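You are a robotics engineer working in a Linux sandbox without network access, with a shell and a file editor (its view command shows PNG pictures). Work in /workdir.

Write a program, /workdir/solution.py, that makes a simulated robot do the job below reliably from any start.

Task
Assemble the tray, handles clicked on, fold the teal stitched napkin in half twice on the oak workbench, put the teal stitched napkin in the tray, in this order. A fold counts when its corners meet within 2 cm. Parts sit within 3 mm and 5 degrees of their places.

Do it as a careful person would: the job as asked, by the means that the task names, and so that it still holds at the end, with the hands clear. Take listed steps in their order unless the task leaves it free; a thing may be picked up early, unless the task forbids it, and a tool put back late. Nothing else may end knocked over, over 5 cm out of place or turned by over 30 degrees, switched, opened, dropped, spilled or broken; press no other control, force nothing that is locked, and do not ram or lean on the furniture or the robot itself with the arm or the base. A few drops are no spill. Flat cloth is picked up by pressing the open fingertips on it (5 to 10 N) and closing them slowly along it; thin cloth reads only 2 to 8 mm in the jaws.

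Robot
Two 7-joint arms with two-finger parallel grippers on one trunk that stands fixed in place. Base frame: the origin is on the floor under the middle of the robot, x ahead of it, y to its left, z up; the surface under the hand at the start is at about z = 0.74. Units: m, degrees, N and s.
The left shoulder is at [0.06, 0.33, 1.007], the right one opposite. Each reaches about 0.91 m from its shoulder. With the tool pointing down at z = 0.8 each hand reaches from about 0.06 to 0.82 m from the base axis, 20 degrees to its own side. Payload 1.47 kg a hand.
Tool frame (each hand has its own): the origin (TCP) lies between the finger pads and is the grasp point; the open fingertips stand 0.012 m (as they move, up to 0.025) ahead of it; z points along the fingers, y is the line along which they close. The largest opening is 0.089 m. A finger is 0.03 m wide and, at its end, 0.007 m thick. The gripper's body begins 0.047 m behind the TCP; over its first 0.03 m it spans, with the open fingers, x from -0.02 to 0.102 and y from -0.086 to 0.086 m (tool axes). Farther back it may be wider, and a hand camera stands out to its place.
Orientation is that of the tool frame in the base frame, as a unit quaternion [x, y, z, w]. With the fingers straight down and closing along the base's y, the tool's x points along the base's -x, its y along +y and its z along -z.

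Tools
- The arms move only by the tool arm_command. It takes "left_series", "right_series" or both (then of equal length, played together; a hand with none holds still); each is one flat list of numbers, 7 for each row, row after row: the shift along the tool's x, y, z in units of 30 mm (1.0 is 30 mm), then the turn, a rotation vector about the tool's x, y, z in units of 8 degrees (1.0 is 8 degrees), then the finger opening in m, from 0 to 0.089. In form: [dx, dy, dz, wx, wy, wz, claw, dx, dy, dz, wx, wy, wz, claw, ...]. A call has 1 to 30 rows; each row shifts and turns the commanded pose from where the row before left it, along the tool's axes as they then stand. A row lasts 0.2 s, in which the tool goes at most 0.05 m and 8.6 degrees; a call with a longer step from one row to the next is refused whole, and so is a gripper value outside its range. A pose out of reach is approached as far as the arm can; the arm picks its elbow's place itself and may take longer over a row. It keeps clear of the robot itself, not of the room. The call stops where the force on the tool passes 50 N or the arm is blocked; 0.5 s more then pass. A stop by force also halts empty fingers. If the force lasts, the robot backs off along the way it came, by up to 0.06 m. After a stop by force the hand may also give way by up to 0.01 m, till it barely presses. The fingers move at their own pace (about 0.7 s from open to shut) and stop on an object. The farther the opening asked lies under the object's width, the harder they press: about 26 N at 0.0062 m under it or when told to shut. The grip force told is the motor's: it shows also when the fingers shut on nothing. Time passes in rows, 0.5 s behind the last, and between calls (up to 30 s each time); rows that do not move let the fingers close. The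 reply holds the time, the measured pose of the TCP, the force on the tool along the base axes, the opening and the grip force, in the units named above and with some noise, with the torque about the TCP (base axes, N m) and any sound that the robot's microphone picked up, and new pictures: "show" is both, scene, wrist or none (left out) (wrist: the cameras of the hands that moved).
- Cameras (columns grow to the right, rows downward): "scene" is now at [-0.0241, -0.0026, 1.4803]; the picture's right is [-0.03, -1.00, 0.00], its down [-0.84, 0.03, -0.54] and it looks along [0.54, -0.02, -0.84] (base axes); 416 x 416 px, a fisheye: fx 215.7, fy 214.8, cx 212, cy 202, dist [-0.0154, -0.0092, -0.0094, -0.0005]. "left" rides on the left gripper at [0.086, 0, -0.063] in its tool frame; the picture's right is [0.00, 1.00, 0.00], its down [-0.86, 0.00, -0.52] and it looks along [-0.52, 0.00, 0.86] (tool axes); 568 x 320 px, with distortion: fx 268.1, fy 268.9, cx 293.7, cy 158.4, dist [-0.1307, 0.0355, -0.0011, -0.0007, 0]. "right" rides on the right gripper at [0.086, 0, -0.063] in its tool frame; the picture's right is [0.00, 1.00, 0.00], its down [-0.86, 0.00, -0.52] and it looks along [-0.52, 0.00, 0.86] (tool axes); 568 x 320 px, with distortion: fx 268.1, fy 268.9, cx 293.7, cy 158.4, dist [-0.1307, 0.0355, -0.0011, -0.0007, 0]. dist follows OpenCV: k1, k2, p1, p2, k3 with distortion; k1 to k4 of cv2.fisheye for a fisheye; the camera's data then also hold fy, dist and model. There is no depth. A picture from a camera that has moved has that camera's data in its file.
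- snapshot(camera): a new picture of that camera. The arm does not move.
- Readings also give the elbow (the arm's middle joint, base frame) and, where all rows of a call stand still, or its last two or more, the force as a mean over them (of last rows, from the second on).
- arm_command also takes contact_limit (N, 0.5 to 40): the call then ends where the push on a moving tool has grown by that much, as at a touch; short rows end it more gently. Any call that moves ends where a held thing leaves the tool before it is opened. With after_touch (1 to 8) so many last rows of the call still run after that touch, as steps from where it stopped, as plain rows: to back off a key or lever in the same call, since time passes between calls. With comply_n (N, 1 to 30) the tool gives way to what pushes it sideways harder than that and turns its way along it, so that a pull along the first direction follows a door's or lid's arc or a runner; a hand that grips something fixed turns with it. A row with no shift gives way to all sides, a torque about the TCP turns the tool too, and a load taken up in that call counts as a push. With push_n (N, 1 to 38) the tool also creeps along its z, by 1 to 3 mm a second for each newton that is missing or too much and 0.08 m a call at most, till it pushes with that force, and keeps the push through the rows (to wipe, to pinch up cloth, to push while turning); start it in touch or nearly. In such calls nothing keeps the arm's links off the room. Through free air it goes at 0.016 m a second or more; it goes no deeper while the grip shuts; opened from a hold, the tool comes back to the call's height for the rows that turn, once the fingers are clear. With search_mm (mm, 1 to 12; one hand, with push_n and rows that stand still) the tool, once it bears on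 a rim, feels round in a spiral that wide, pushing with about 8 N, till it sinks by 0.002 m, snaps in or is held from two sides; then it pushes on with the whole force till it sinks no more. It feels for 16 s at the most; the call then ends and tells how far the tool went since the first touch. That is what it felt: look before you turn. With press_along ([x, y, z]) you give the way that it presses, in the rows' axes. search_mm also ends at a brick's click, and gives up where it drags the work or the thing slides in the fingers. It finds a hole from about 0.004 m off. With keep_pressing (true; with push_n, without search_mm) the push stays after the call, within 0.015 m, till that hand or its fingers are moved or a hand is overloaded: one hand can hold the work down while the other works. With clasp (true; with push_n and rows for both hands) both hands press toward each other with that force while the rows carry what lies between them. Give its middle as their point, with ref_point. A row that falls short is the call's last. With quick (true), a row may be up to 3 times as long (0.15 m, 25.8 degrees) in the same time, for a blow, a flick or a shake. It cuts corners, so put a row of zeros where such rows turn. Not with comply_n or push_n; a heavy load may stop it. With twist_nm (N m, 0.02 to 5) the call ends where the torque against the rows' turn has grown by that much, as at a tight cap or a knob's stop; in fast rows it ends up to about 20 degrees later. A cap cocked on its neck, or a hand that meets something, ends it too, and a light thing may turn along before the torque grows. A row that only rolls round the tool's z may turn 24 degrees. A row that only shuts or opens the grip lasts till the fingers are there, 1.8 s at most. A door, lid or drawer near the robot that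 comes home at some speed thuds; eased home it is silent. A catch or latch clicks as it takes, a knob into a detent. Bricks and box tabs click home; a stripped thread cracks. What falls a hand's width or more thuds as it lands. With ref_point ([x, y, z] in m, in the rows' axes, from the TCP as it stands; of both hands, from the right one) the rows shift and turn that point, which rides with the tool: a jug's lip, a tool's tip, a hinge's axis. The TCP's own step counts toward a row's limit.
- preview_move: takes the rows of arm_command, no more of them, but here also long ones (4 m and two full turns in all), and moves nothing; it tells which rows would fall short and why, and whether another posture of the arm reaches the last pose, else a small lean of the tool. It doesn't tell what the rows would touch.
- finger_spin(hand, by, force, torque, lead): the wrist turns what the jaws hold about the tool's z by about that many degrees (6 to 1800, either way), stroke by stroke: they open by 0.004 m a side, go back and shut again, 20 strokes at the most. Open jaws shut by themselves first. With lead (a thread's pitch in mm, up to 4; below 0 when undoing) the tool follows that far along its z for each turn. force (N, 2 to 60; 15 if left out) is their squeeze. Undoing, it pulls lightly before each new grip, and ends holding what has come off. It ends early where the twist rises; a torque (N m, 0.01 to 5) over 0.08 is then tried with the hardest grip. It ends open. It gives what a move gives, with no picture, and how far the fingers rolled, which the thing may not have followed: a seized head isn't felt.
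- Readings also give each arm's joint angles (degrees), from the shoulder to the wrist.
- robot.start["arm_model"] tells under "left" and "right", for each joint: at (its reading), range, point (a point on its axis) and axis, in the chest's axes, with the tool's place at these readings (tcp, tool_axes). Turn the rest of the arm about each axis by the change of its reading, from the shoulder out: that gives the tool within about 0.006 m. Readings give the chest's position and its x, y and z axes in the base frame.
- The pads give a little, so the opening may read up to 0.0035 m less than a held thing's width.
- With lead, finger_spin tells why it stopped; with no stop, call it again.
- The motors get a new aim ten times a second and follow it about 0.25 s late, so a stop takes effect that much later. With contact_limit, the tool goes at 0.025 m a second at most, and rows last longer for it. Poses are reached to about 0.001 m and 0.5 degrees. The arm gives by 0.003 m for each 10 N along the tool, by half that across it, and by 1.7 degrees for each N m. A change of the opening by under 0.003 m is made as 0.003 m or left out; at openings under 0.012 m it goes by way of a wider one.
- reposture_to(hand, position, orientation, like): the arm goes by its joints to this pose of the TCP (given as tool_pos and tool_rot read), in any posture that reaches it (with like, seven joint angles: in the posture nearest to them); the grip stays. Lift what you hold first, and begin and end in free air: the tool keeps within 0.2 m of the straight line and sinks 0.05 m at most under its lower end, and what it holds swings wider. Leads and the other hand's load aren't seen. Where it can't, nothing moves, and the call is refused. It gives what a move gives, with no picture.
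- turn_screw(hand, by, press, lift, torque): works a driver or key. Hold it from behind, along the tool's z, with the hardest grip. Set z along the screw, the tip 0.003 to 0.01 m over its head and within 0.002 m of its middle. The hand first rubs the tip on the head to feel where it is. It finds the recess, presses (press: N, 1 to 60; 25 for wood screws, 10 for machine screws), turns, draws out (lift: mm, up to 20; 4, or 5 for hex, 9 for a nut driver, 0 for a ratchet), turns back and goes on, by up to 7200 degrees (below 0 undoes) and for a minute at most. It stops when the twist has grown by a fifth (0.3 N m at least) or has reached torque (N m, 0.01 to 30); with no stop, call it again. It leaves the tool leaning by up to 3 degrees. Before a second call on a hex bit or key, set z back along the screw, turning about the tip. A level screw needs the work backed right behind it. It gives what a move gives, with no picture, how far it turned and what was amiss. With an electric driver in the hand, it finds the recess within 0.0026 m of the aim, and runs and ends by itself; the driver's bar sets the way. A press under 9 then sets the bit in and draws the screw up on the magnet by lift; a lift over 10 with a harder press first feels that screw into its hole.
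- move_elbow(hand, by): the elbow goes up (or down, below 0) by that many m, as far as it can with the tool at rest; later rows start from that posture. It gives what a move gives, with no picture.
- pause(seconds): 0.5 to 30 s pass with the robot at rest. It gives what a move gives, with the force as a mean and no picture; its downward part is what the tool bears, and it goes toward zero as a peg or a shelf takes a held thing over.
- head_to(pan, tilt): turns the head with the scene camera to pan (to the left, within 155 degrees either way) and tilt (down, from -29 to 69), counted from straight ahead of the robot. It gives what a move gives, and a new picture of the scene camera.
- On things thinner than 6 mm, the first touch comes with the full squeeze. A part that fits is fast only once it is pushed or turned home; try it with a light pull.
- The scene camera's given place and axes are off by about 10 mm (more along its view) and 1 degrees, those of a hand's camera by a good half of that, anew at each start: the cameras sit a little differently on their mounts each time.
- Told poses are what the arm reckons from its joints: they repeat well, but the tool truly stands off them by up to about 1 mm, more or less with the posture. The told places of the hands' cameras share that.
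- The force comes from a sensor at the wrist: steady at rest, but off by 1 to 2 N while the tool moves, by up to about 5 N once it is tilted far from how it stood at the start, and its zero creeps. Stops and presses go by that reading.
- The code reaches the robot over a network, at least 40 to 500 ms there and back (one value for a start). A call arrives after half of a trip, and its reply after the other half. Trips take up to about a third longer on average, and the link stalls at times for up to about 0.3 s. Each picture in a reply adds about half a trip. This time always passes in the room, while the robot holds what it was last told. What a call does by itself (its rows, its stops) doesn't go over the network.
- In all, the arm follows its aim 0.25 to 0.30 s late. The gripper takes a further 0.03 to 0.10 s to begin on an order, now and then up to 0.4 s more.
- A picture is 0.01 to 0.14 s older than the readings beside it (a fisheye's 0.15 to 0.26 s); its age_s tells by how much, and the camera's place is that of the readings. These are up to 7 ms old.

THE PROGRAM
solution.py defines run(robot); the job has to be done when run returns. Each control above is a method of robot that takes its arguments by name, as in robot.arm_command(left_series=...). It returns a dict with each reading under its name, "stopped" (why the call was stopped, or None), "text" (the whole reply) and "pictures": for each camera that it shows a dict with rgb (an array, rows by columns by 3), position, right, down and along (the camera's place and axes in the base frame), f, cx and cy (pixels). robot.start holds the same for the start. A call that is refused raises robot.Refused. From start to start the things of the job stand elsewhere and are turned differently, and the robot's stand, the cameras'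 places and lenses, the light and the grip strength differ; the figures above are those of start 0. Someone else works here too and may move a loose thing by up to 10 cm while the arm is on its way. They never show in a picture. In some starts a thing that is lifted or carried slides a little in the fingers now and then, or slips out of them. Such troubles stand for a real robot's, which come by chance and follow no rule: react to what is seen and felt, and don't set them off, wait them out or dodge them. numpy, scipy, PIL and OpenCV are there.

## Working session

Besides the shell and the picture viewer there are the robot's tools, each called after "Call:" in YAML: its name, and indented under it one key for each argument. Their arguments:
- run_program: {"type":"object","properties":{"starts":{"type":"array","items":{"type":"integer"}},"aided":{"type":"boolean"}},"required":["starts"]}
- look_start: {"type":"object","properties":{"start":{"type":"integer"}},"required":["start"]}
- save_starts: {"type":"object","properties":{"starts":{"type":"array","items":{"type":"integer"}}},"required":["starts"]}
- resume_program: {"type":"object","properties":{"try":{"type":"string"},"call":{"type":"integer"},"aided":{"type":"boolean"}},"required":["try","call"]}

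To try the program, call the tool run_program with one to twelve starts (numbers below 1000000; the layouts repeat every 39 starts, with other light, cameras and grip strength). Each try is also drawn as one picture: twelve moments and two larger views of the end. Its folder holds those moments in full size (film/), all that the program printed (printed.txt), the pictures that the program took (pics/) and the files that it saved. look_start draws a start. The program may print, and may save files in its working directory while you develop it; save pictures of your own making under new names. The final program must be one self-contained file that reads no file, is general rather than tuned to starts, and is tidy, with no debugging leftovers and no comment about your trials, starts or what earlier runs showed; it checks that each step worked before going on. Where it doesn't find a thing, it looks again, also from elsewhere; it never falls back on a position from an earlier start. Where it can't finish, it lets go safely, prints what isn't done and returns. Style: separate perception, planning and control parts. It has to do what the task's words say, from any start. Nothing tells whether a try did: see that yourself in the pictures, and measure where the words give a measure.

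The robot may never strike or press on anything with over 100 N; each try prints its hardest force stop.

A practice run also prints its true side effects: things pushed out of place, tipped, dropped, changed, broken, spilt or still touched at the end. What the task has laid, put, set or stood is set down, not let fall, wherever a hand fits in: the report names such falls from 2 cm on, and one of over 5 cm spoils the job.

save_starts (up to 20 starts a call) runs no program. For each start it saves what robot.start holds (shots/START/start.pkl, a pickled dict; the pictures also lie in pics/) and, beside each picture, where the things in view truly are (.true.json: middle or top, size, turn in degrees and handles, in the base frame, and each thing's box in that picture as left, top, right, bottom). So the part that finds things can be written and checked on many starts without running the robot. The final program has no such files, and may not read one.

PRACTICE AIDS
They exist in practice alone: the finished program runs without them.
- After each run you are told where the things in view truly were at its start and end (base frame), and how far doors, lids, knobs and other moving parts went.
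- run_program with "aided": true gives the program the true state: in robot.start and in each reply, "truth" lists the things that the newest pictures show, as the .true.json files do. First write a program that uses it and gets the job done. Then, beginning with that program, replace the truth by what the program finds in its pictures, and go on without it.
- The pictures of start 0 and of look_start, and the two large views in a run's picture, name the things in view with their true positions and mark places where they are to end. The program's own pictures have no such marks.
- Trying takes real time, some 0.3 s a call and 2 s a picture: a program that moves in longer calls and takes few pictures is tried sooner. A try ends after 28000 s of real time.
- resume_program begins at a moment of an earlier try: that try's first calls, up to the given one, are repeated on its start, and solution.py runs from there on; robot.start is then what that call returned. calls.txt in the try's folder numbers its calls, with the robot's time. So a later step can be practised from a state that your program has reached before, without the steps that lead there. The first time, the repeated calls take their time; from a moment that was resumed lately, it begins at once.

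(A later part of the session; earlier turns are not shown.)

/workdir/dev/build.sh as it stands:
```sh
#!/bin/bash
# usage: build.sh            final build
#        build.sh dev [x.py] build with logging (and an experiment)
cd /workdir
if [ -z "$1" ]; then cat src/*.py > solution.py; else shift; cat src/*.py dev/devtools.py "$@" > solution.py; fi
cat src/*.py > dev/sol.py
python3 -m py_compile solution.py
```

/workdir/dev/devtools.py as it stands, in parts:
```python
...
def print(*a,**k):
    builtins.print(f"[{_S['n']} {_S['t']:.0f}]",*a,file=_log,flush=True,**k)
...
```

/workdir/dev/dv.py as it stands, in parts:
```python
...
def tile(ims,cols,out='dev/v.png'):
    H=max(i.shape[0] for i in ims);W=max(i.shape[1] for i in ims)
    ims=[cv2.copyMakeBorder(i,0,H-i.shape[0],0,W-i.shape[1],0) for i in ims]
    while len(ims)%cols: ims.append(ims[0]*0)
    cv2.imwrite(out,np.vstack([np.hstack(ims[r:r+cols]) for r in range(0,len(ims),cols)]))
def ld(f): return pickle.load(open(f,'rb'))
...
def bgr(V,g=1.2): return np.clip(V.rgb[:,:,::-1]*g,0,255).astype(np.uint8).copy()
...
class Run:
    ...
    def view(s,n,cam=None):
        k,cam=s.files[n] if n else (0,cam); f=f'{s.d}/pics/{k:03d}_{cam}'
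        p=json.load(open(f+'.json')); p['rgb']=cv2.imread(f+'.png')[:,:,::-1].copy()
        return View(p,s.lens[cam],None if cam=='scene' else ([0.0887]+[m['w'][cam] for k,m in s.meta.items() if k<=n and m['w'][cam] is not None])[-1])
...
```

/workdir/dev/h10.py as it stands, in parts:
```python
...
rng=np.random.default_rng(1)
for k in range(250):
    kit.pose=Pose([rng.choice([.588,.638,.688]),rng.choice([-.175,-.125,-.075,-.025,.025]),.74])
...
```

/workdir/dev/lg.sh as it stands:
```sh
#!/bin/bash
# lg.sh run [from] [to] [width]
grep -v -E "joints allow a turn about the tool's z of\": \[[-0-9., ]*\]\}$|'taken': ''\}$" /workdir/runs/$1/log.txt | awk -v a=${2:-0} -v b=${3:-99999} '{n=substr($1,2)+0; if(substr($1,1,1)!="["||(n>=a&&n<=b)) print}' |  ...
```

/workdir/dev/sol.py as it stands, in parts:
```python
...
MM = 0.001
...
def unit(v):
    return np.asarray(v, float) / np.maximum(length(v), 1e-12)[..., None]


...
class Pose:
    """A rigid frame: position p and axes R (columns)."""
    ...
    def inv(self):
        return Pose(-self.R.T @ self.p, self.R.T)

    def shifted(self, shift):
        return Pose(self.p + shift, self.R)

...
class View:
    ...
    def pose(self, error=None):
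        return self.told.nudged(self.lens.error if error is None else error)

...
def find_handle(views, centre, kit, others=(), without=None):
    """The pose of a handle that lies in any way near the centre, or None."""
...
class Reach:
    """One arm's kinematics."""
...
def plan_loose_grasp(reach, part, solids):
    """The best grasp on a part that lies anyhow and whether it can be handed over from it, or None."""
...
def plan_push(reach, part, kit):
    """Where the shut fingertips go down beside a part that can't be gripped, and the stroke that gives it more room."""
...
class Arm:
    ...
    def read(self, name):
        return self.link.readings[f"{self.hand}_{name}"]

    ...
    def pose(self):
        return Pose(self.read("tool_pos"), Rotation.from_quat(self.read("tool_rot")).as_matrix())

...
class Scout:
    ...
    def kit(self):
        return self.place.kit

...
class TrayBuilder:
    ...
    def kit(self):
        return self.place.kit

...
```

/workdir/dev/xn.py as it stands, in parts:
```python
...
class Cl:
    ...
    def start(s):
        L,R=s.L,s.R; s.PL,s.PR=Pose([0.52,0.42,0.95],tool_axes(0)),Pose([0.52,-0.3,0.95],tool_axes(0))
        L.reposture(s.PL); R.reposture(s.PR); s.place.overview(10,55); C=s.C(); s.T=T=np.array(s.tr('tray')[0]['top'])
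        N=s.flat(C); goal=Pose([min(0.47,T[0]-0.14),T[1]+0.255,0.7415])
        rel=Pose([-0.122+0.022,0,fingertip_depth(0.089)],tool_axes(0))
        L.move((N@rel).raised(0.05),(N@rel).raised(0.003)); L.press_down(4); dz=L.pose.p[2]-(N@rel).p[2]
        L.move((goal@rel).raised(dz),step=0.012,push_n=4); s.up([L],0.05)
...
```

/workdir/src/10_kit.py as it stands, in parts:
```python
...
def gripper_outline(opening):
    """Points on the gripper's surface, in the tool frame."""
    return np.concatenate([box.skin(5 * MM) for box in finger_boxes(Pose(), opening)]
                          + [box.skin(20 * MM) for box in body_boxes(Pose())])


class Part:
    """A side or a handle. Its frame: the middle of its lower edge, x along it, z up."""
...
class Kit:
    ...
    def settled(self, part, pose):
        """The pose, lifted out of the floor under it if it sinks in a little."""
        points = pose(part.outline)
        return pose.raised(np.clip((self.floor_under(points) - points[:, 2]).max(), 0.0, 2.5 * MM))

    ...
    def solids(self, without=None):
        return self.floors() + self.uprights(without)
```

View /workdir/dev/v.png

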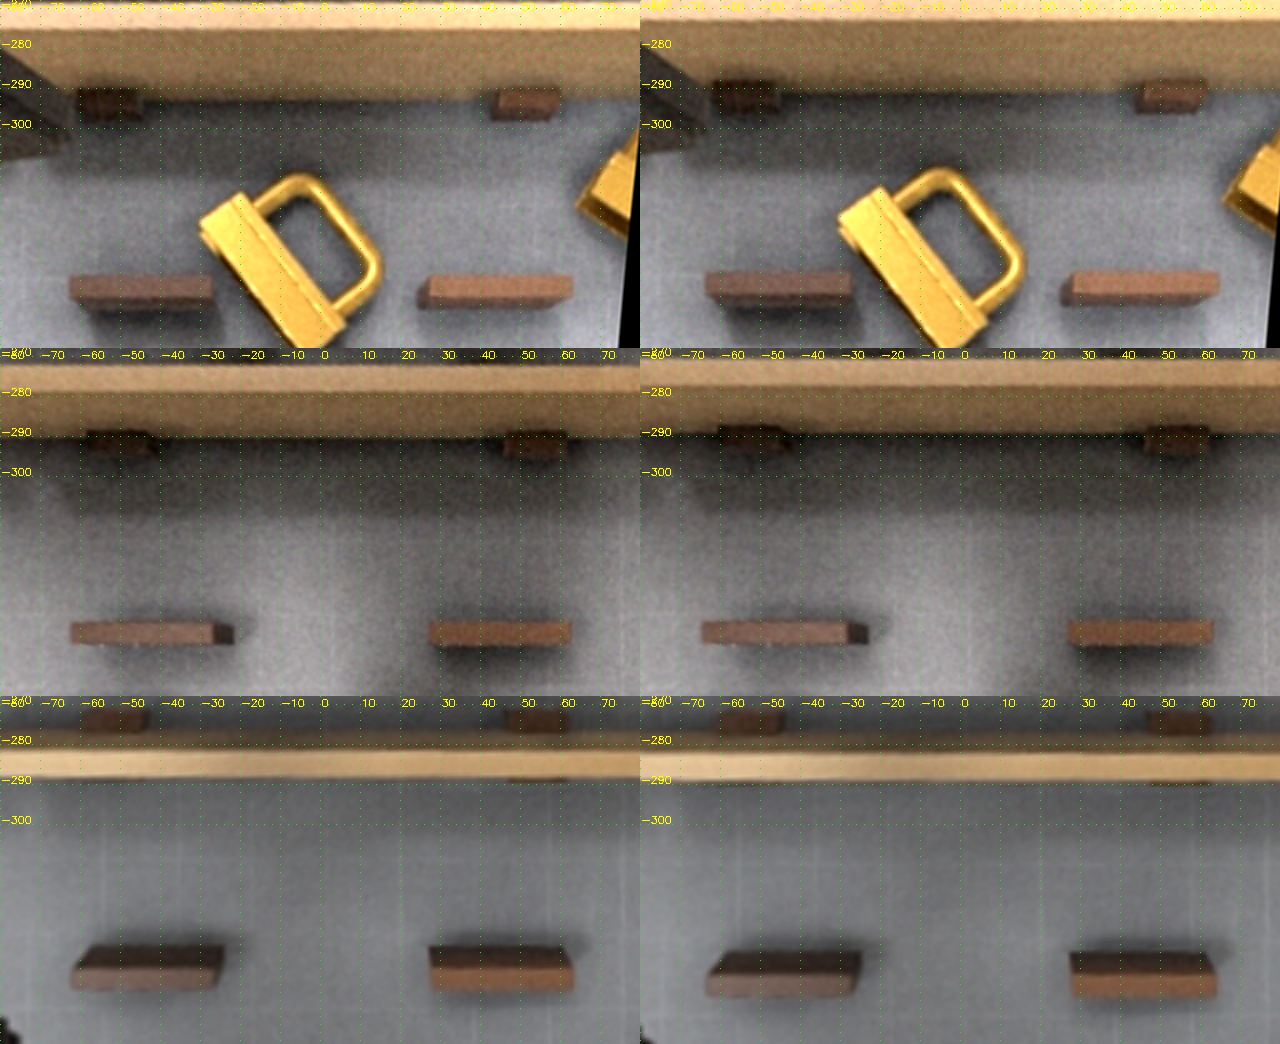

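```bash
cd /workdir; cat > dev/h13.py <<'P'
exec(open('/workdir/dev/dv.py').read())
st=ld('shots/28/start.pkl'); reach=Reach(st,'right')
def chain(h,kit):
    out=[]
    for k in range(5):
        t=time.time(); g=plan_loose_grasp(reach,h,kit.solids(h))
        if g: return out+[round(g[0].width*1000),round(time.time()-t,1)]
        try: T,s=plan_push(reach,h,kit)
        except Mishap: return out+['nopush']
        out.append((s*1000).round().astype(int)[:2].tolist()+[round((T(gripper_outline(0.0))[:,2].min()-kit.level)*1000)]); h.pose=h.pose.shifted(s-4*MM*unit(s))
    return out
for name,n,p in(('064_start1006',195,[.605,-.447,.75]),('064_start1006',218,[.6,-.45,.75]),('064_start1030',190,[.762,-.494,.75]),('064_start1003',137,[.764,-.4,.75])):
    r=Run(name,'sides'); ks=[k for k,c in r.pics if k<=n][-2:]; kit=r.kit
    for s in kit.sides: s.pose=kit.pose@s.place
    h=Part('handle',Pose()); kit.handles=[h]; h.pose=kit.settled(h,find_handle([r.view(k) for k in ks],np.array(p),kit,(),h))
    print(name,kit.pose.inv()(h.middle)*1000,h.pose.yaw,chain(h,kit))
P
python3 dev/h13.py; sed -i 's/range(250)/range(150)/' dev/h10.py; time timeout 560 python3 dev/h10.py
```

```text
064_start1006 [ -34.34 -372.27   12.21] -82.68926079652586 [[-22, -19, 8], 44, 0.5]
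064_start1006 [ -39.64 -377.2    11.96] -81.11463656386692 [44, 2.7]
064_start1030 [  73.1  -368.09   10.61] -5.209262342607413 [44, 0.3]
064_start1003 [  83.98 -321.61   11.15] -141.1847911113107 [44, 2.6]
[[3, 17], 44]
[ -28. -262.] -42 [ 0.59 -0.12] [[49, 0], 36]
[ -24. -167.] 133 [0.59 0.03] [[29, 0], 44]
[ -13. -134.] -79 [0.64 0.03] [[46, -17], 44]
[  28. -307.] 115 [ 0.64 -0.03] [[-27, 10], 44]
[  24. -214.] 151 [ 0.59 -0.07] [[-41, 0], 44]
[  20. -134.] -75 [ 0.64 -0.17] [[-25, -9], 44]
real	4m36.586s
user	4m35.490s
sys	0m0.063s
```

```bash
cd /workdir; grep -E "RESULT|PINCH|\] O " runs/064_start1021/log.txt; grep -E "RESULT|PINCH|\] O " runs/064_start1033/log.txt; for s in runs/064_start*; do grep -h "RESULT1" $s/log.txt; done; python3 - <<'P'
import cv2,glob,numpy as np
ims=[]
for d in sorted(glob.glob('/workdir/runs/064_start*')):
    im=cv2.imread(d+'/seq1.png')
    if im is None: continue
    im=cv2.copyMakeBorder(im,0,0,0,1200-im.shape[1],0); cv2.putText(im,d[-4:],(2,12),0,0.45,(0,255,0),1); ims.append(im)
cv2.imwrite('/workdir/dev/v.png',np.vstack(ims))
P
```

```text
[291 574] O [559, 211] -8.8 [256, 253] 0.93
[301 589] O [401, 180] -0.5 [256, 252] 0.93
[314 624] RESULT1 [[3, 12], [-24, 11]] w [3.2, 3.6]
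[317 633] O [335, 178] -1.0 [128, 261] 0.91
[322 644] PINCH w2.9
[324 648] PINCH 2.4/0.00
[330 659] O [337, 139] -0.9 [129, 130] 0.9
[338 672] O [338, 136] 1.4 [130, 129] 0.89
[346 685] O [339, 132] 1.6 [129, 130] 0.9
[352 695] RESULT2 21 [[-3, -4, 1], [-9, 4, 0], [-10, 4, -1], [10, -4, 0]] z36
[355 699] O [344, 126] 0.2 [131, 131] 0.9
[365 717] O [343, 126] 1.0 [130, 132] 0.91
[380 760] RESULT3 21 [[-11, 5, 0], [-10, 7, -1], [-10, 1, -2], [9, -1, 2]] z30 at [-1, 1] w [7.2]
[387 769] O [588, -74] -1.4 [132, 128] 0.88
[237 500] O [632, 278] 20.7 [256, 252] 0.93
[247 519] O [400, 228] -0.2 [256, 252] 0.93
[260 557] RESULT1 [[2, -1], [0, -1]] w [2.3, 2.1]
[263 567] O [334, 231] -0.5 [132, 254] 0.91
[268 584] PINCH w4.4
[270 588] PINCH 2.3/0.00
[276 600] O [336, 189] 2.5 [136, 125] 0.9
[284 614] O [333, 184] -0.5 [134, 132] 0.91
[292 629] O [334, 181] 0.3 [132, 132] 0.93
[298 640] RESULT2 12 [[-3, 4, 3], [-1, -7, 0], [4, -4, -1], [-3, 4, 0]] z16
[301 644] O [335, 178] -0.2 [131, 132] 0.94
[311 665] O [335, 178] -0.4 [131, 133] 0.93
[326 715] RESULT3 13 [[-2, -3, 3], [-3, -9, 2], [3, -3, 0], [-4, 4, 0]] z43 at [5, 10] w [6.4]
[335 730] O [596, -24] 3.9 [131, 125] 0.84
[266 554] RESULT1 [[2, -1], [0, -2]] w [3.2, 1.5]
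[292 527] RESULT1 [[5, 1], [-2, 1]] w [1.9, 1.9]
[264 481] RESULT1 [[2, -1], [-1, -1]] w [2.4, 1.9]
[270 484] RESULT1 [[3, 0], [-1, 1]] w [1.6, 1.6]
[271 530] RESULT1 [[4, 1], [-3, 2]] w [2.1, 2.1]
[268 464] RESULT1 [[3, 0], [-1, -1]] w [1.6, 1.6]
[314 624] RESULT1 [[3, 12], [-24, 11]] w [3.2, 3.6]
[273 503] RESULT1 [[5, 2], [-2, 1]] w [1.8, 1.8]
[258 473] RESULT1 [[1, 0], [-1, -1]] w [3.2, 1.4]
[393 826] RESULT1 [[1, 0], [-1, -1]] w [2.9, 2.6]
[260 557] RESULT1 [[2, -1], [0, -1]] w [2.3, 2.1][ WARN:0@0.022] global loadsave.cpp:275 findDecoder imread_('/workdir/runs/064_start1006/seq1.png'): can't open/read file: check file path/integrity
```

View /workdir/dev/v.png

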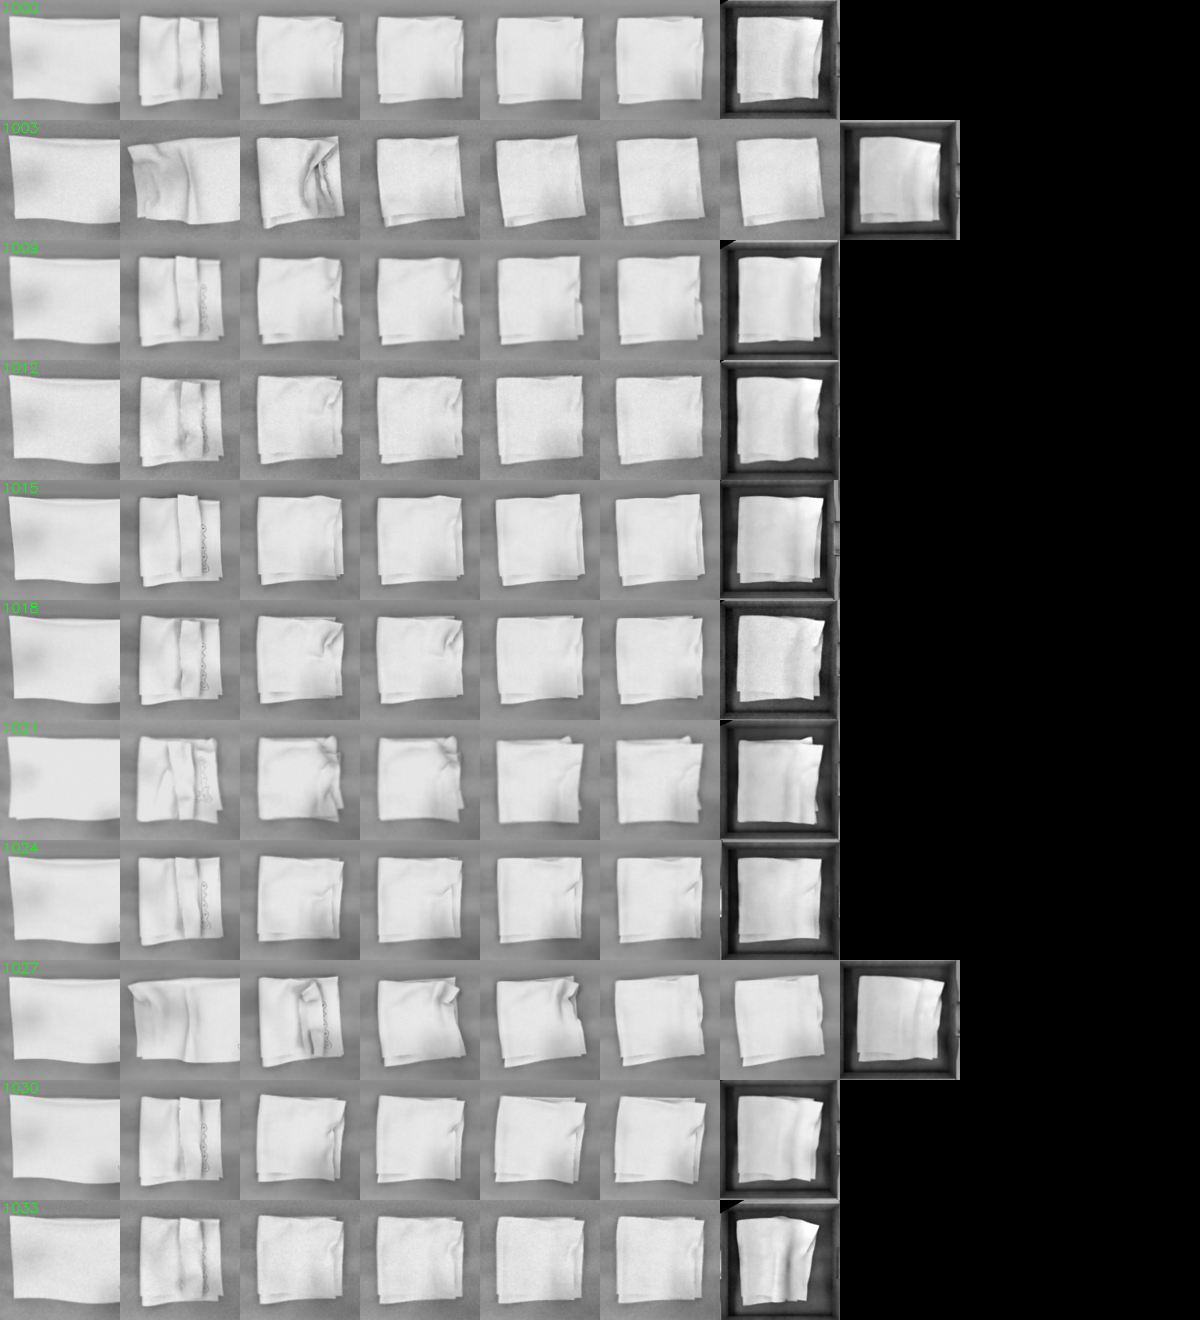

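```bash
cd /workdir; dev/lg.sh 064_start1021 299 318 260; dev/lg.sh 064_start1024 258 274 260; cat dev/sq2.py; python3 - <<'P'
exec(open('/workdir/dev/dv.py').read())
r=Run('064_start1021'); print([(n,f) for n,f in r.files.items() if 295<n<325])
ims=[cv2.resize(bgr(r.view(n),1.0),None,fx=1,fy=1) for n,f in r.files.items() if 299<n<325]
tile(ims,2)
P
```

```text
[300 589] . l[349.1,180.8,1047.4] F[0.1,-0.3,-0.2] w88.8 J[14,-51,16,151,2,56,27] 
[301 589] O [401,180] -0.5 [256,252] 0.93
[302 594] . l[404.1,287.6,805.9] F[0.3,-0.2,-0.3] w24.4 J[-18,-6,26,154,5,32,93] 
[304 598] . r[401.9,72.4,806.3] F[-0.3,0.3,0.5] w25.2 J[32,25,18,114,-11,43,-32] 
[307 600] . l[403.2,287.8,770.1] F[0.2,0.1,-0.1] w24.4 J[-19,2,26,155,-1,24,97] r[400.0,72.4,770.3] F[-0.3,1.1,0.6] w25.2 J[34,28,17,116,-13,37,-31] 
[308 602] .{'push_n': 8} l[404.5,287.1,766.2] F[-1.4,0.1,7.3] w24.8 J[-19,3,26,154,-2,23,98] r[400.8,73.2,766.2] F[-1.0,-0.3,7.6] w25.6 J[34,29,17,115,-14,37,-30] 
[309 609] .{'push_n': 8} l[405.0,287.0,765.7] F[-0.5,-0.3,8.9] w3.2 J[-19,3,26,154,-3,23,98] r[400.8,74.1,765.6] F[-1.4,0.2,8.8] w3.6 J[34,29,17,115,-14,36,-30] 
[310 615] . l[221.5,289.4,898.1] F[0.2,-0.4,-0.3] w1.6 J[-3,-74,16,174,16,79,88] r[219.9,73.7,899.1] F[0.2,0.4,0.8] w1.6 J[38,-2,30,131,1,51,-23] 
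[311 619] . l[392.2,289.8,773.1] F[0.1,-0.3,-0.2] w1.6 J[-20,4,26,148,-1,38,97] r[390.8,73.7,773.6] F[-0.8,0.7,0.9] w1.6 J[28,31,21,110,-5,46,-39] 
[312 621] . l[392.4,289.9,773.0] F[0.2,0.1,-0.3] w24.8 J[-20,4,26,148,-1,38,97] r[390.7,73.8,773.6] F[-0.2,0.4,0.6] w24.4 J[29,31,21,110,-5,46,-39] 
[313 624] . l[432.7,290.2,825.3] F[0.1,0.0,-0.5] w24.8 J[-20,-4,26,148,3,36,94] r[430.0,73.1,825.1] F[0.1,0.0,0.6] w24.4 J[30,25,19,110,-11,46,-36] 
[314 624] RESULT1 [[3,12],[-24,11]] w [3.2,3.6]
[315 629] . r[480.9,-518.3,980.0] F[-0.3,0.1,0.4] w24.4 J[-10,-2,-14,118,0,64,-24] 
[316 633] . l[273.1,182.1,949.5] F[0.1,-0.2,-0.2] w88.8 J[24,-69,24,172,10,55,34] 
[317 633] O [335,178] -1.0 [128,261] 0.91
[318 636] . l[340.2,268.4,804.0] F[0.2,-0.2,-0.4] w51.6 J[7,-17,6,165,3,31,9] 
[258 471] . l[452.5,236.5,806.8] F[-0.2,-0.2,0.2] w24.5 J[-54,11,66,142,-17,35,116] 
[259 472] . l[452.3,236.4,939.0] F[0.1,0.1,0.1] w24.5 J[-50,-22,59,133,22,61,86] 
[260 475]   . repos {'hand': 'left','position': [0.4523,0.2364,0.94]} l[452.1,236.2,939.7] F[-0.1,0.0,0.1] w24.5 J[13,-11,1,133,0,58,0] 
[261 478] . l[452.3,236.1,806.3] F[-0.1,-0.4,0.1] w24.5 J[8,4,5,143,0,33,104] 
[263 482] . r[451.0,21.2,805.7] F[-0.3,-0.6,0.0] w25.2 J[26,24,17,114,-10,43,-41] 
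[266 484] . l[451.2,236.5,770.1] F[0.0,-0.4,0.3] w24.5 J[9,10,5,143,-1,27,104] r[451.4,21.0,770.6] F[-0.2,-0.3,-0.4] w25.2 J[27,28,16,115,-12,38,-40] 
[267 486] .{'push_n': 8} l[452.3,236.1,766.3] F[-2.1,0.3,9.2] w24.8 J[9,11,4,143,-2,27,104] r[452.5,22.1,766.4] F[-1.6,-1.9,8.9] w25.5 J[27,29,16,115,-13,37,-40] 
[268 489] .{'push_n': 8} l[452.4,235.2,765.7] F[-1.2,-1.0,7.0] w1.8 J[9,11,4,143,-2,27,105] r[452.5,22.2,765.9] F[-1.4,-1.9,9.0] w1.8 J[27,29,16,115,-13,37,-39] 
[269 494] . l[268.8,237.5,898.1] F[0.1,-3.5,0.3] w1.8 J[15,-49,9,167,8,62,107] r[270.6,19.1,898.3] F[-0.2,3.0,0.0] w1.8 J[31,-8,28,137,5,50,-35] 
[270 499] . l[439.8,238.2,771.4] F[-0.3,-2.5,0.1] w1.8 J[7,13,6,136,1,41,102] r[440.2,21.3,772.2] F[-0.3,1.6,-0.1] w1.8 J[23,31,20,110,-5,48,-46] 
[271 500] . l[439.8,238.2,771.5] F[-0.3,0.1,0.2] w24.8 J[7,13,6,136,1,41,102] r[440.2,21.1,772.0] F[-0.1,-0.1,-0.4] w24.8 J[23,32,19,109,-6,48,-46] 
[272 503] . l[481.3,237.6,826.7] F[-0.5,-0.4,0.1] w24.8 J[7,6,5,135,0,39,103] r[481.3,20.7,825.2] F[-0.1,-0.4,0.0] w24.8 J[24,26,18,109,-10,47,-44] 
[273 503] RESULT1 [[5,2],[-2,1]] w [1.8,1.8]
[274 508] . r[479.5,-518.6,980.7] F[0.2,-0.5,0.3] w24.8 J[-12,-2,-12,118,0,65,-24] 
import sys,glob,cv2,numpy as np,os
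d=sys.argv[1]; ims=[]
for k in sys.argv[2:]:
    f=glob.glob(f'/workdir/runs/{d}/pics/{int(k):03d}_*.png')[0]; im=cv2.imread(f); im=cv2.resize(im,(568,320))[:,70:498]; im=np.clip(im*(215/np.percentile(im,95)),0,255).astype(np.uint8)
    cv2.putText(im,k,(2,14),0,0.5,(0,255,0),1); ims.append(im)
while len(ims)%3: ims.append(ims[0]*0)
cv2.imwrite('/workdir/dev/v.png',np.vstack([np.hstack(ims[r:r+3]) for r in range(0,len(ims),3)]))
[(299, (340, 'left')), (301, (342, 'left')), (303, (345, 'left')), (305, (347, 'right')), (306, (348, 'scene')), (314, (356, 'scene')), (317, (359, 'left')), (319, (361, 'left')), (324, (366, 'left'))]
```

View /workdir/dev/v.png

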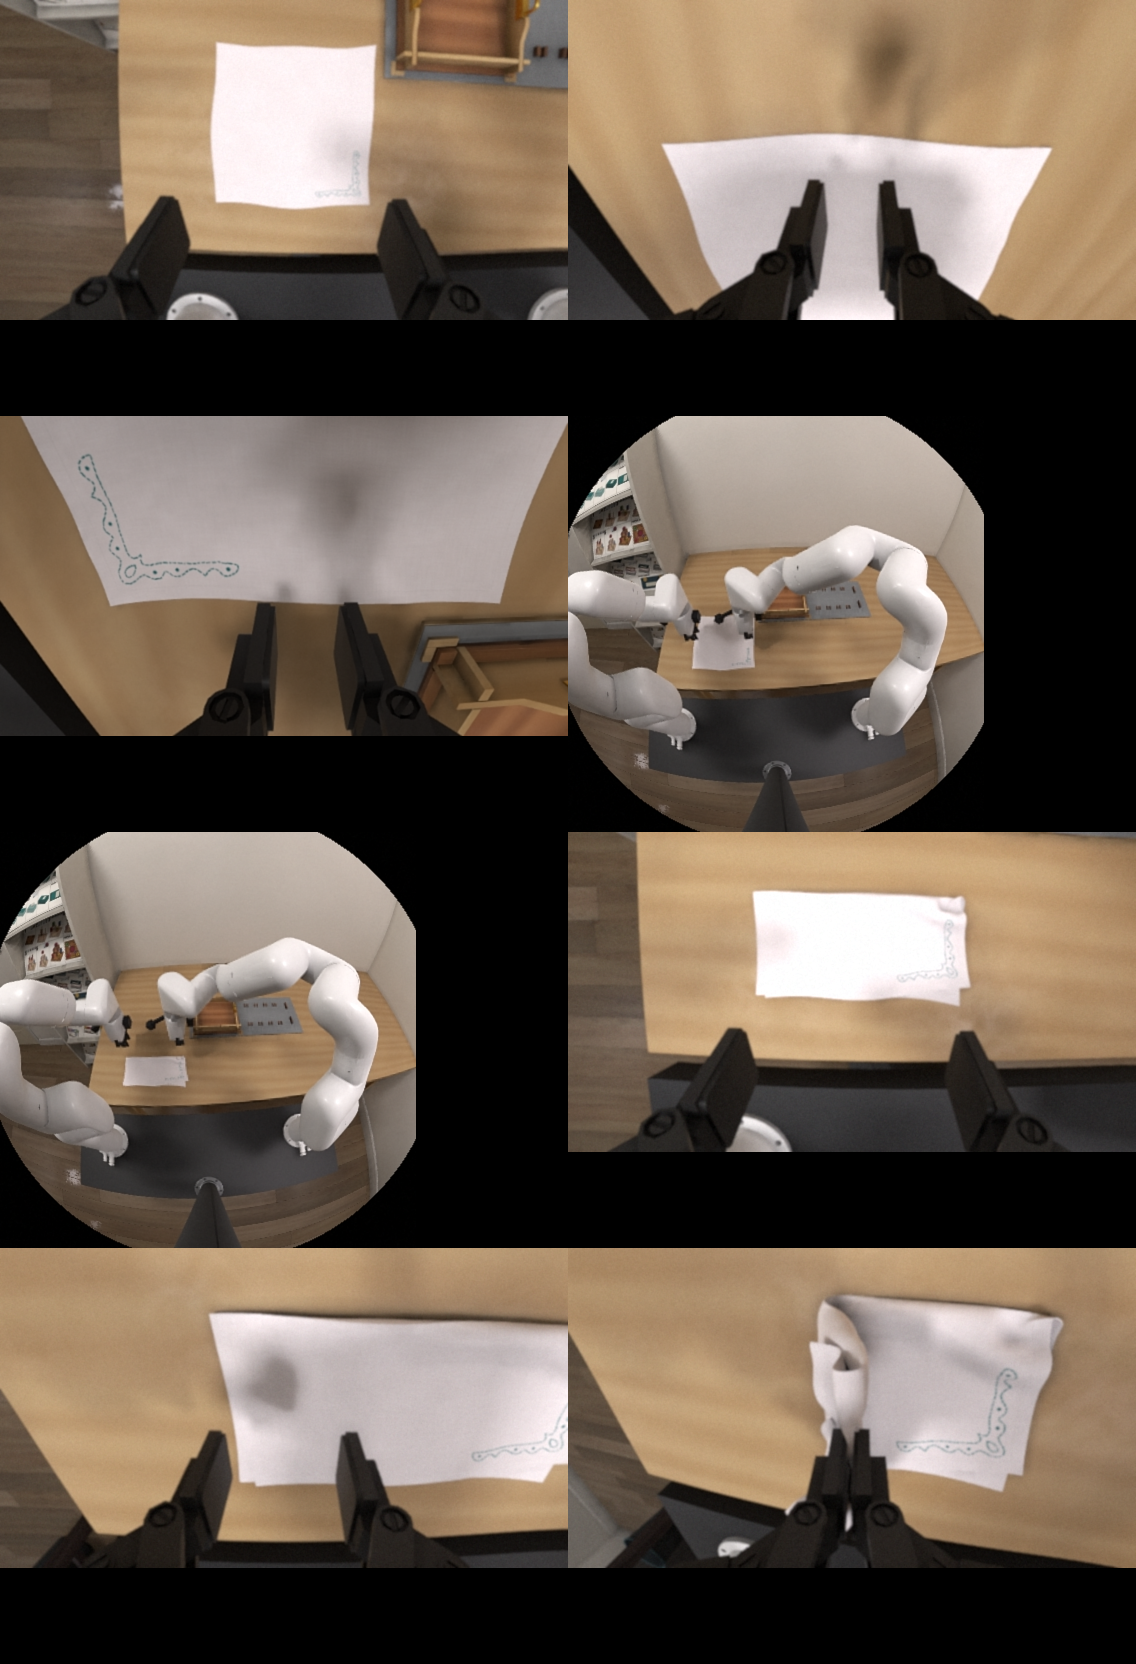

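```bash
cd /workdir; for d in runs/0[45678]*_start*; do [ -f $d/log.txt ] && grep -h "RESULT1" $d/log.txt | sed "s|^|$(basename $d) |" ; done | sed 's/\[[0-9]* [0-9]*\] RESULT1//; s/_start/ /; s/, /,/g' | awk '{printf "%s:%s %s %s | ", $1,$2,$3,$5} NR%4==0{print ""}' | tail -45
```

```text
040:0 [[11,5],[-2,5]]  | 040:11 [[-1,-2],[-2,-2]]  | 040:12 [[8,2],[0,2]]  | 040:13 [[19,1],[13,0]]  | 
040:2 [[3,-2],[3,-3]]  | 040:22 [[16,4],[-1,3]]  | 040:33 [[4,0],[4,0]]  | 040:4 [[3,2],[-6,1]]  | 
042:11 [[-2,-14],[25,-17]] w | 042:12 [[3,-1],[4,-1]] w | 042:13 [[-13,-8],[-3,-8]] w | 042:2 [[-9,-5],[2,-6]] w | 
042:22 [[2,-6],[11,-7]] w | 042:33 [[3,1],[1,1]] w | 042:4 [[-2,-2],[-1,-4]] w | 042:5 [[-3,-2],[-6,-2]] w | 
042:6 [[-2,-11],[15,-11]] w | 042:8 [[-3,-2],[3,-3]] w | 043:11 [[3,0],[5,-2]]  | 043:12 [[-3,-9],[11,-9]]  | 
043:33 [[1,-3],[6,-5]]  | 043:4 [[6,-3],[12,-4]]  | 043:5 [[18,5],[0,5]]  | 043:8 [[5,2],[1,1]]  | 
044:0 [[1,0],[96,95]] w | 044:11 [[-3,-6],[6,-7]] w | 044:12 [[-1,-13],[14,-14]] w | 044:13 [[-3,-13],[15,-14]] w | 
044:2 [[-7,-5],[-1,-5]] w | 044:22 [[2,-2],[2,-2]] w | 044:33 [[3,-7],[13,-7]] w | 044:4 [[1,-9],[15,-9]] w | 
044:5 [[3,0],[-2,0]] w | 044:6 [[1,0],[-2,-1]] w | 044:8 [[23,5],[10,3]] w | 045:0 [[3,2],[-2,1]] w | 
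045:1 [[3,1],[-1,1]] w | 045:10 [[3,-7],[12,-7]] w | 045:12 [[-2,-2],[-1,-2]] w | 045:13 [[1,1],[-2,0]] w | 
045:2 [[2,-4],[11,-5]] w | 045:22 [[2,-6],[13,-7]] w | 045:27 [[3,1],[-2,1]] w | 045:33 [[3,0],[-2,0]] w | 
045:4 [[4,1],[-1,1]] w | 045:5 [[-1,-5],[8,-6]] w | 045:7 [[3,-6],[12,-7]] w | 046:0 [[4,0],[0,0]] hang | 
046:1 [[-14,-8],[-2,-8]] hang | 046:11 [[2,1],[-2,0]] hang | 046:12 [[3,-1],[0,-1]] hang | 046:2 [[2,0],[-1,0]] hang | 
046:21 [[3,1],[-1,0]] hang | 046:22 [[2,0],[0,-1]] hang | 046:24 [[2,-1],[0,-1]] hang | 046:3 [[3,1],[-2,0]] hang | 
046:33 [[3,1],[-3,0]] hang | 046:4 [[5,1],[0,0]] hang | 046:7 [[-14,-8],[-2,-8]] hang | 047:0 [[4,2],[-2,1]] w | 
047:1 [[-1,-12],[15,-12]] w | 047:2 [[2,0],[-1,0]] w | 047:22 [[4,0],[-2,0]] w | 047:33 [[2,1],[-2,-1]] w | 
047:4 [[1,2],[-2,0]] w | 047:5 [[4,2],[-2,1]] w | 047:7 [[4,0],[-1,0]] w | 048:0 [[5,3],[-2,2]] w | 
048:1 [[2,1],[-3,0]] w | 048:2 [[-9,-4],[-2,-6]] w | 048:22 [[4,-3],[9,-4]] w | 048:33 [[3,-9],[14,-9]] w | 
048:4 [[-3,-12],[16,-12]] w | 048:5 [[3,1],[-2,0]] w | 048:7 [[4,1],[-2,1]] w | 049:0 [[1,-1],[-1,-1]] w | 
049:1 [[4,1],[-2,1]] w | 049:2 [[-5,-13],[15,-13]] w | 049:22 [[2,0],[-2,0]] w | 049:33 [[-1,-9],[11,-10]] w | 
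049:4 [[1,-1],[-2,-1]] w | 049:5 [[3,-4],[9,-5]] w | 049:7 [[3,1],[-3,0]] w | 050:0 [[-7,-6],[-2,-6]] w | 
050:1 [[2,0],[-2,-1]] w | 050:2 [[-5,-5],[-2,-5]] w | 050:22 [[-8,-4],[-2,-5]] w | 050:33 [[-11,-6],[-1,-7]] w | 
050:4 [[-4,-4],[-2,-5]] w | 050:5 [[-3,-4],[-2,-5]] w | 050:7 [[3,1],[-3,1]] w | 051:0 [[2,1],[-1,1]] [2.0,2.0] | 
051:1 [[2,0],[-1,0]] [1.7,1.7] | 051:11 [[2,0],[-1,0]] [2.0,2.0] | 051:12 [[5,1],[-2,0]] [1.9,1.9] | 051:2 [[4,1],[-1,0]] [2.1,1.7] | 
051:21 [[1,1],[-2,0]] [3.2,2.0] | 051:22 [[4,1],[-2,0]] [2.1,2.7] | 051:24 [[4,0],[-2,1]] [1.6,3.2] | 051:3 [[2,0],[-1,-1]] [3.5,1.5] | 
051:7 [[4,1],[-1,0]] [1.5,2.4] | 052:0 [[3,0],[-2,0]] [3.2,3.2] | 052:1 [[4,1],[-1,1]] [1.7,2.0] | 052:11 [[3,1],[-1,0]] [1.6,2.0] | 
052:12 [[3,0],[-1,0]] [1.9,1.6] | 052:2 [[3,0],[-1,0]] [2.1,1.7] | 052:21 [[4,1],[-1,0]] [2.0,2.0] | 052:22 [[2,1],[-1,0]] [3.2,2.1] | 
052:24 [[3,1],[-1,0]] [1.6,3.2] | 052:3 [[4,2],[-3,1]] [1.5,1.5] | 052:7 [[2,0],[-1,0]] [2.4,2.0] | 053:0 [[4,0],[0,0]] [2.0,3.2] | 
053:1 [[3,1],[-1,0]] [1.7,2.0] | 053:11 [[5,1],[0,0]] [2.0,3.2] | 053:12 [[5,1],[-3,1]] [1.9,1.6] | 053:2 [[7,4],[-4,4]] [4.4,1.7] | 
053:21 [[3,1],[-1,0]] [3.2,2.0] | 053:22 [[5,1],[-1,1]] [3.2,2.7] | 053:23 [[4,2],[-3,1]] [1.6,1.6] | 053:24 [[2,0],[0,-1]] [2.3,2.9] | 
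053:3 [[2,0],[-1,-1]] [3.5,3.2] | 053:31 [[4,1],[-1,1]] [1.6,1.6] | 053:7 [[1,-1],[0,-1]] [2.4,2.4] | 054:0 [[3,0],[-1,0]] [2.0,2.3] | 
054:1 [[1,1],[-1,0]] [2.3,2.9] | 054:11 [[2,-1],[1,-2]] [2.0,1.6] | 054:12 [[5,1],[-1,0]] [1.6,1.6] | 054:2 [[4,0],[-1,0]] [1.7,1.7] | 
054:21 [[3,1],[-2,0]] [2.0,2.0] | 054:22 [[2,0],[-2,-1]] [2.3,2.1] | 054:23 [[1,-1],[0,-1]] [2.0,2.3] | 054:24 [[1,0],[-1,-1]] [2.0,3.2] | 
054:3 [[3,1],[-2,0]] [2.0,1.5] | 054:7 [[7,3],[-4,3]] [2.4,1.5] | 055:0 [[3,1],[-1,0]] [2.3,2.3] | 055:1 [[3,0],[-1,-1]] [2.0,2.0] | 
055:11 [[2,-1],[0,-1]] [2.0,2.9] | 055:12 [[4,1],[-1,0]] [1.9,1.6] | 055:2 [[4,1],[-2,1]] [2.1,1.7] | 055:21 [[3,0],[-2,0]] [3.2,2.0] | 
055:22 [[3,0],[-2,0]] [2.3,1.7] | 055:23 [[2,0],[-1,0]] [2.9,1.6] | 055:24 [[3,1],[-2,0]] [2.0,3.2] | 055:3 [[1,0],[-1,-1]] [3.5,1.5] | 
055:31 [[3,2],[-3,2]] [3.2,1.6] | 055:7 [[3,1],[-2,0]] [2.0,1.5] | 056:0 [[6,1],[0,1]] [2.0,2.0] | 056:1 [[0,0],[-1,0]] [2.9,1.7] | 
056:11 [[2,0],[-1,-1]] [2.3,3.2] | 056:12 [[4,0],[-1,1]] [1.9,1.6] | 056:2 [[4,1],[-1,1]] [2.1,1.7] | 056:21 [[2,0],[-1,0]] [3.2,2.4] | 
056:22 [[3,0],[-1,1]] [2.1,2.3] | 056:23 [[3,1],[-2,0]] [2.0,2.0] | 056:24 [[4,1],[-2,0]] [1.6,3.2] | 056:3 [[2,0],[0,0]] [3.2,1.5] | 
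056:31 [[1,-1],[0,-1]] [2.3,2.0] | 056:7 [[5,2],[-3,1]] [2.0,2.0] | 057:1 [[4,0],[-1,0]] [1.7,2.0] | 057:12 [[3,0],[-2,0]] [1.6,1.6] | 
057:17 [[3,1],[-1,0]] [1.4,1.4] | 057:22 [[3,0],[0,-1]] [2.7,2.3] | 057:24 [[3,0],[0,0]] [1.6,1.6] | 057:3 [[3,1],[-3,1]] [1.5,1.5] | 
057:30 [[1,0],[-1,0]] [3.2,1.8] | 057:9 [[4,1],[-1,0]] [1.6,1.6] | 062:426 [[3,1],[-2,1]] [1.5,1.5] | 064:1000 [[2,-1],[0,-2]] [3.2,1.5] | 
064:1003 [[5,1],[-2,1]] [1.9,1.9] | 064:1009 [[2,-1],[-1,-1]] [2.4,1.9] | 064:1012 [[3,0],[-1,1]] [1.6,1.6] | 064:1015 [[4,1],[-3,2]] [2.1,2.1] | 
064:1018 [[3,0],[-1,-1]] [1.6,1.6] | 064:1021 [[3,12],[-24,11]] [3.2,3.6] | 064:1024 [[5,2],[-2,1]] [1.8,1.8] | 064:1027 [[1,0],[-1,-1]] [3.2,1.4] | 
064:1030 [[1,0],[-1,-1]] [2.9,2.6] | 064:1033 [[2,-1],[0,-1]] [2.3,2.1] | 
```

```bash
cd /workdir; cp -r src dev/src_064; dev/build.sh dev dev/x_f.py
```

```text
(no output)
```

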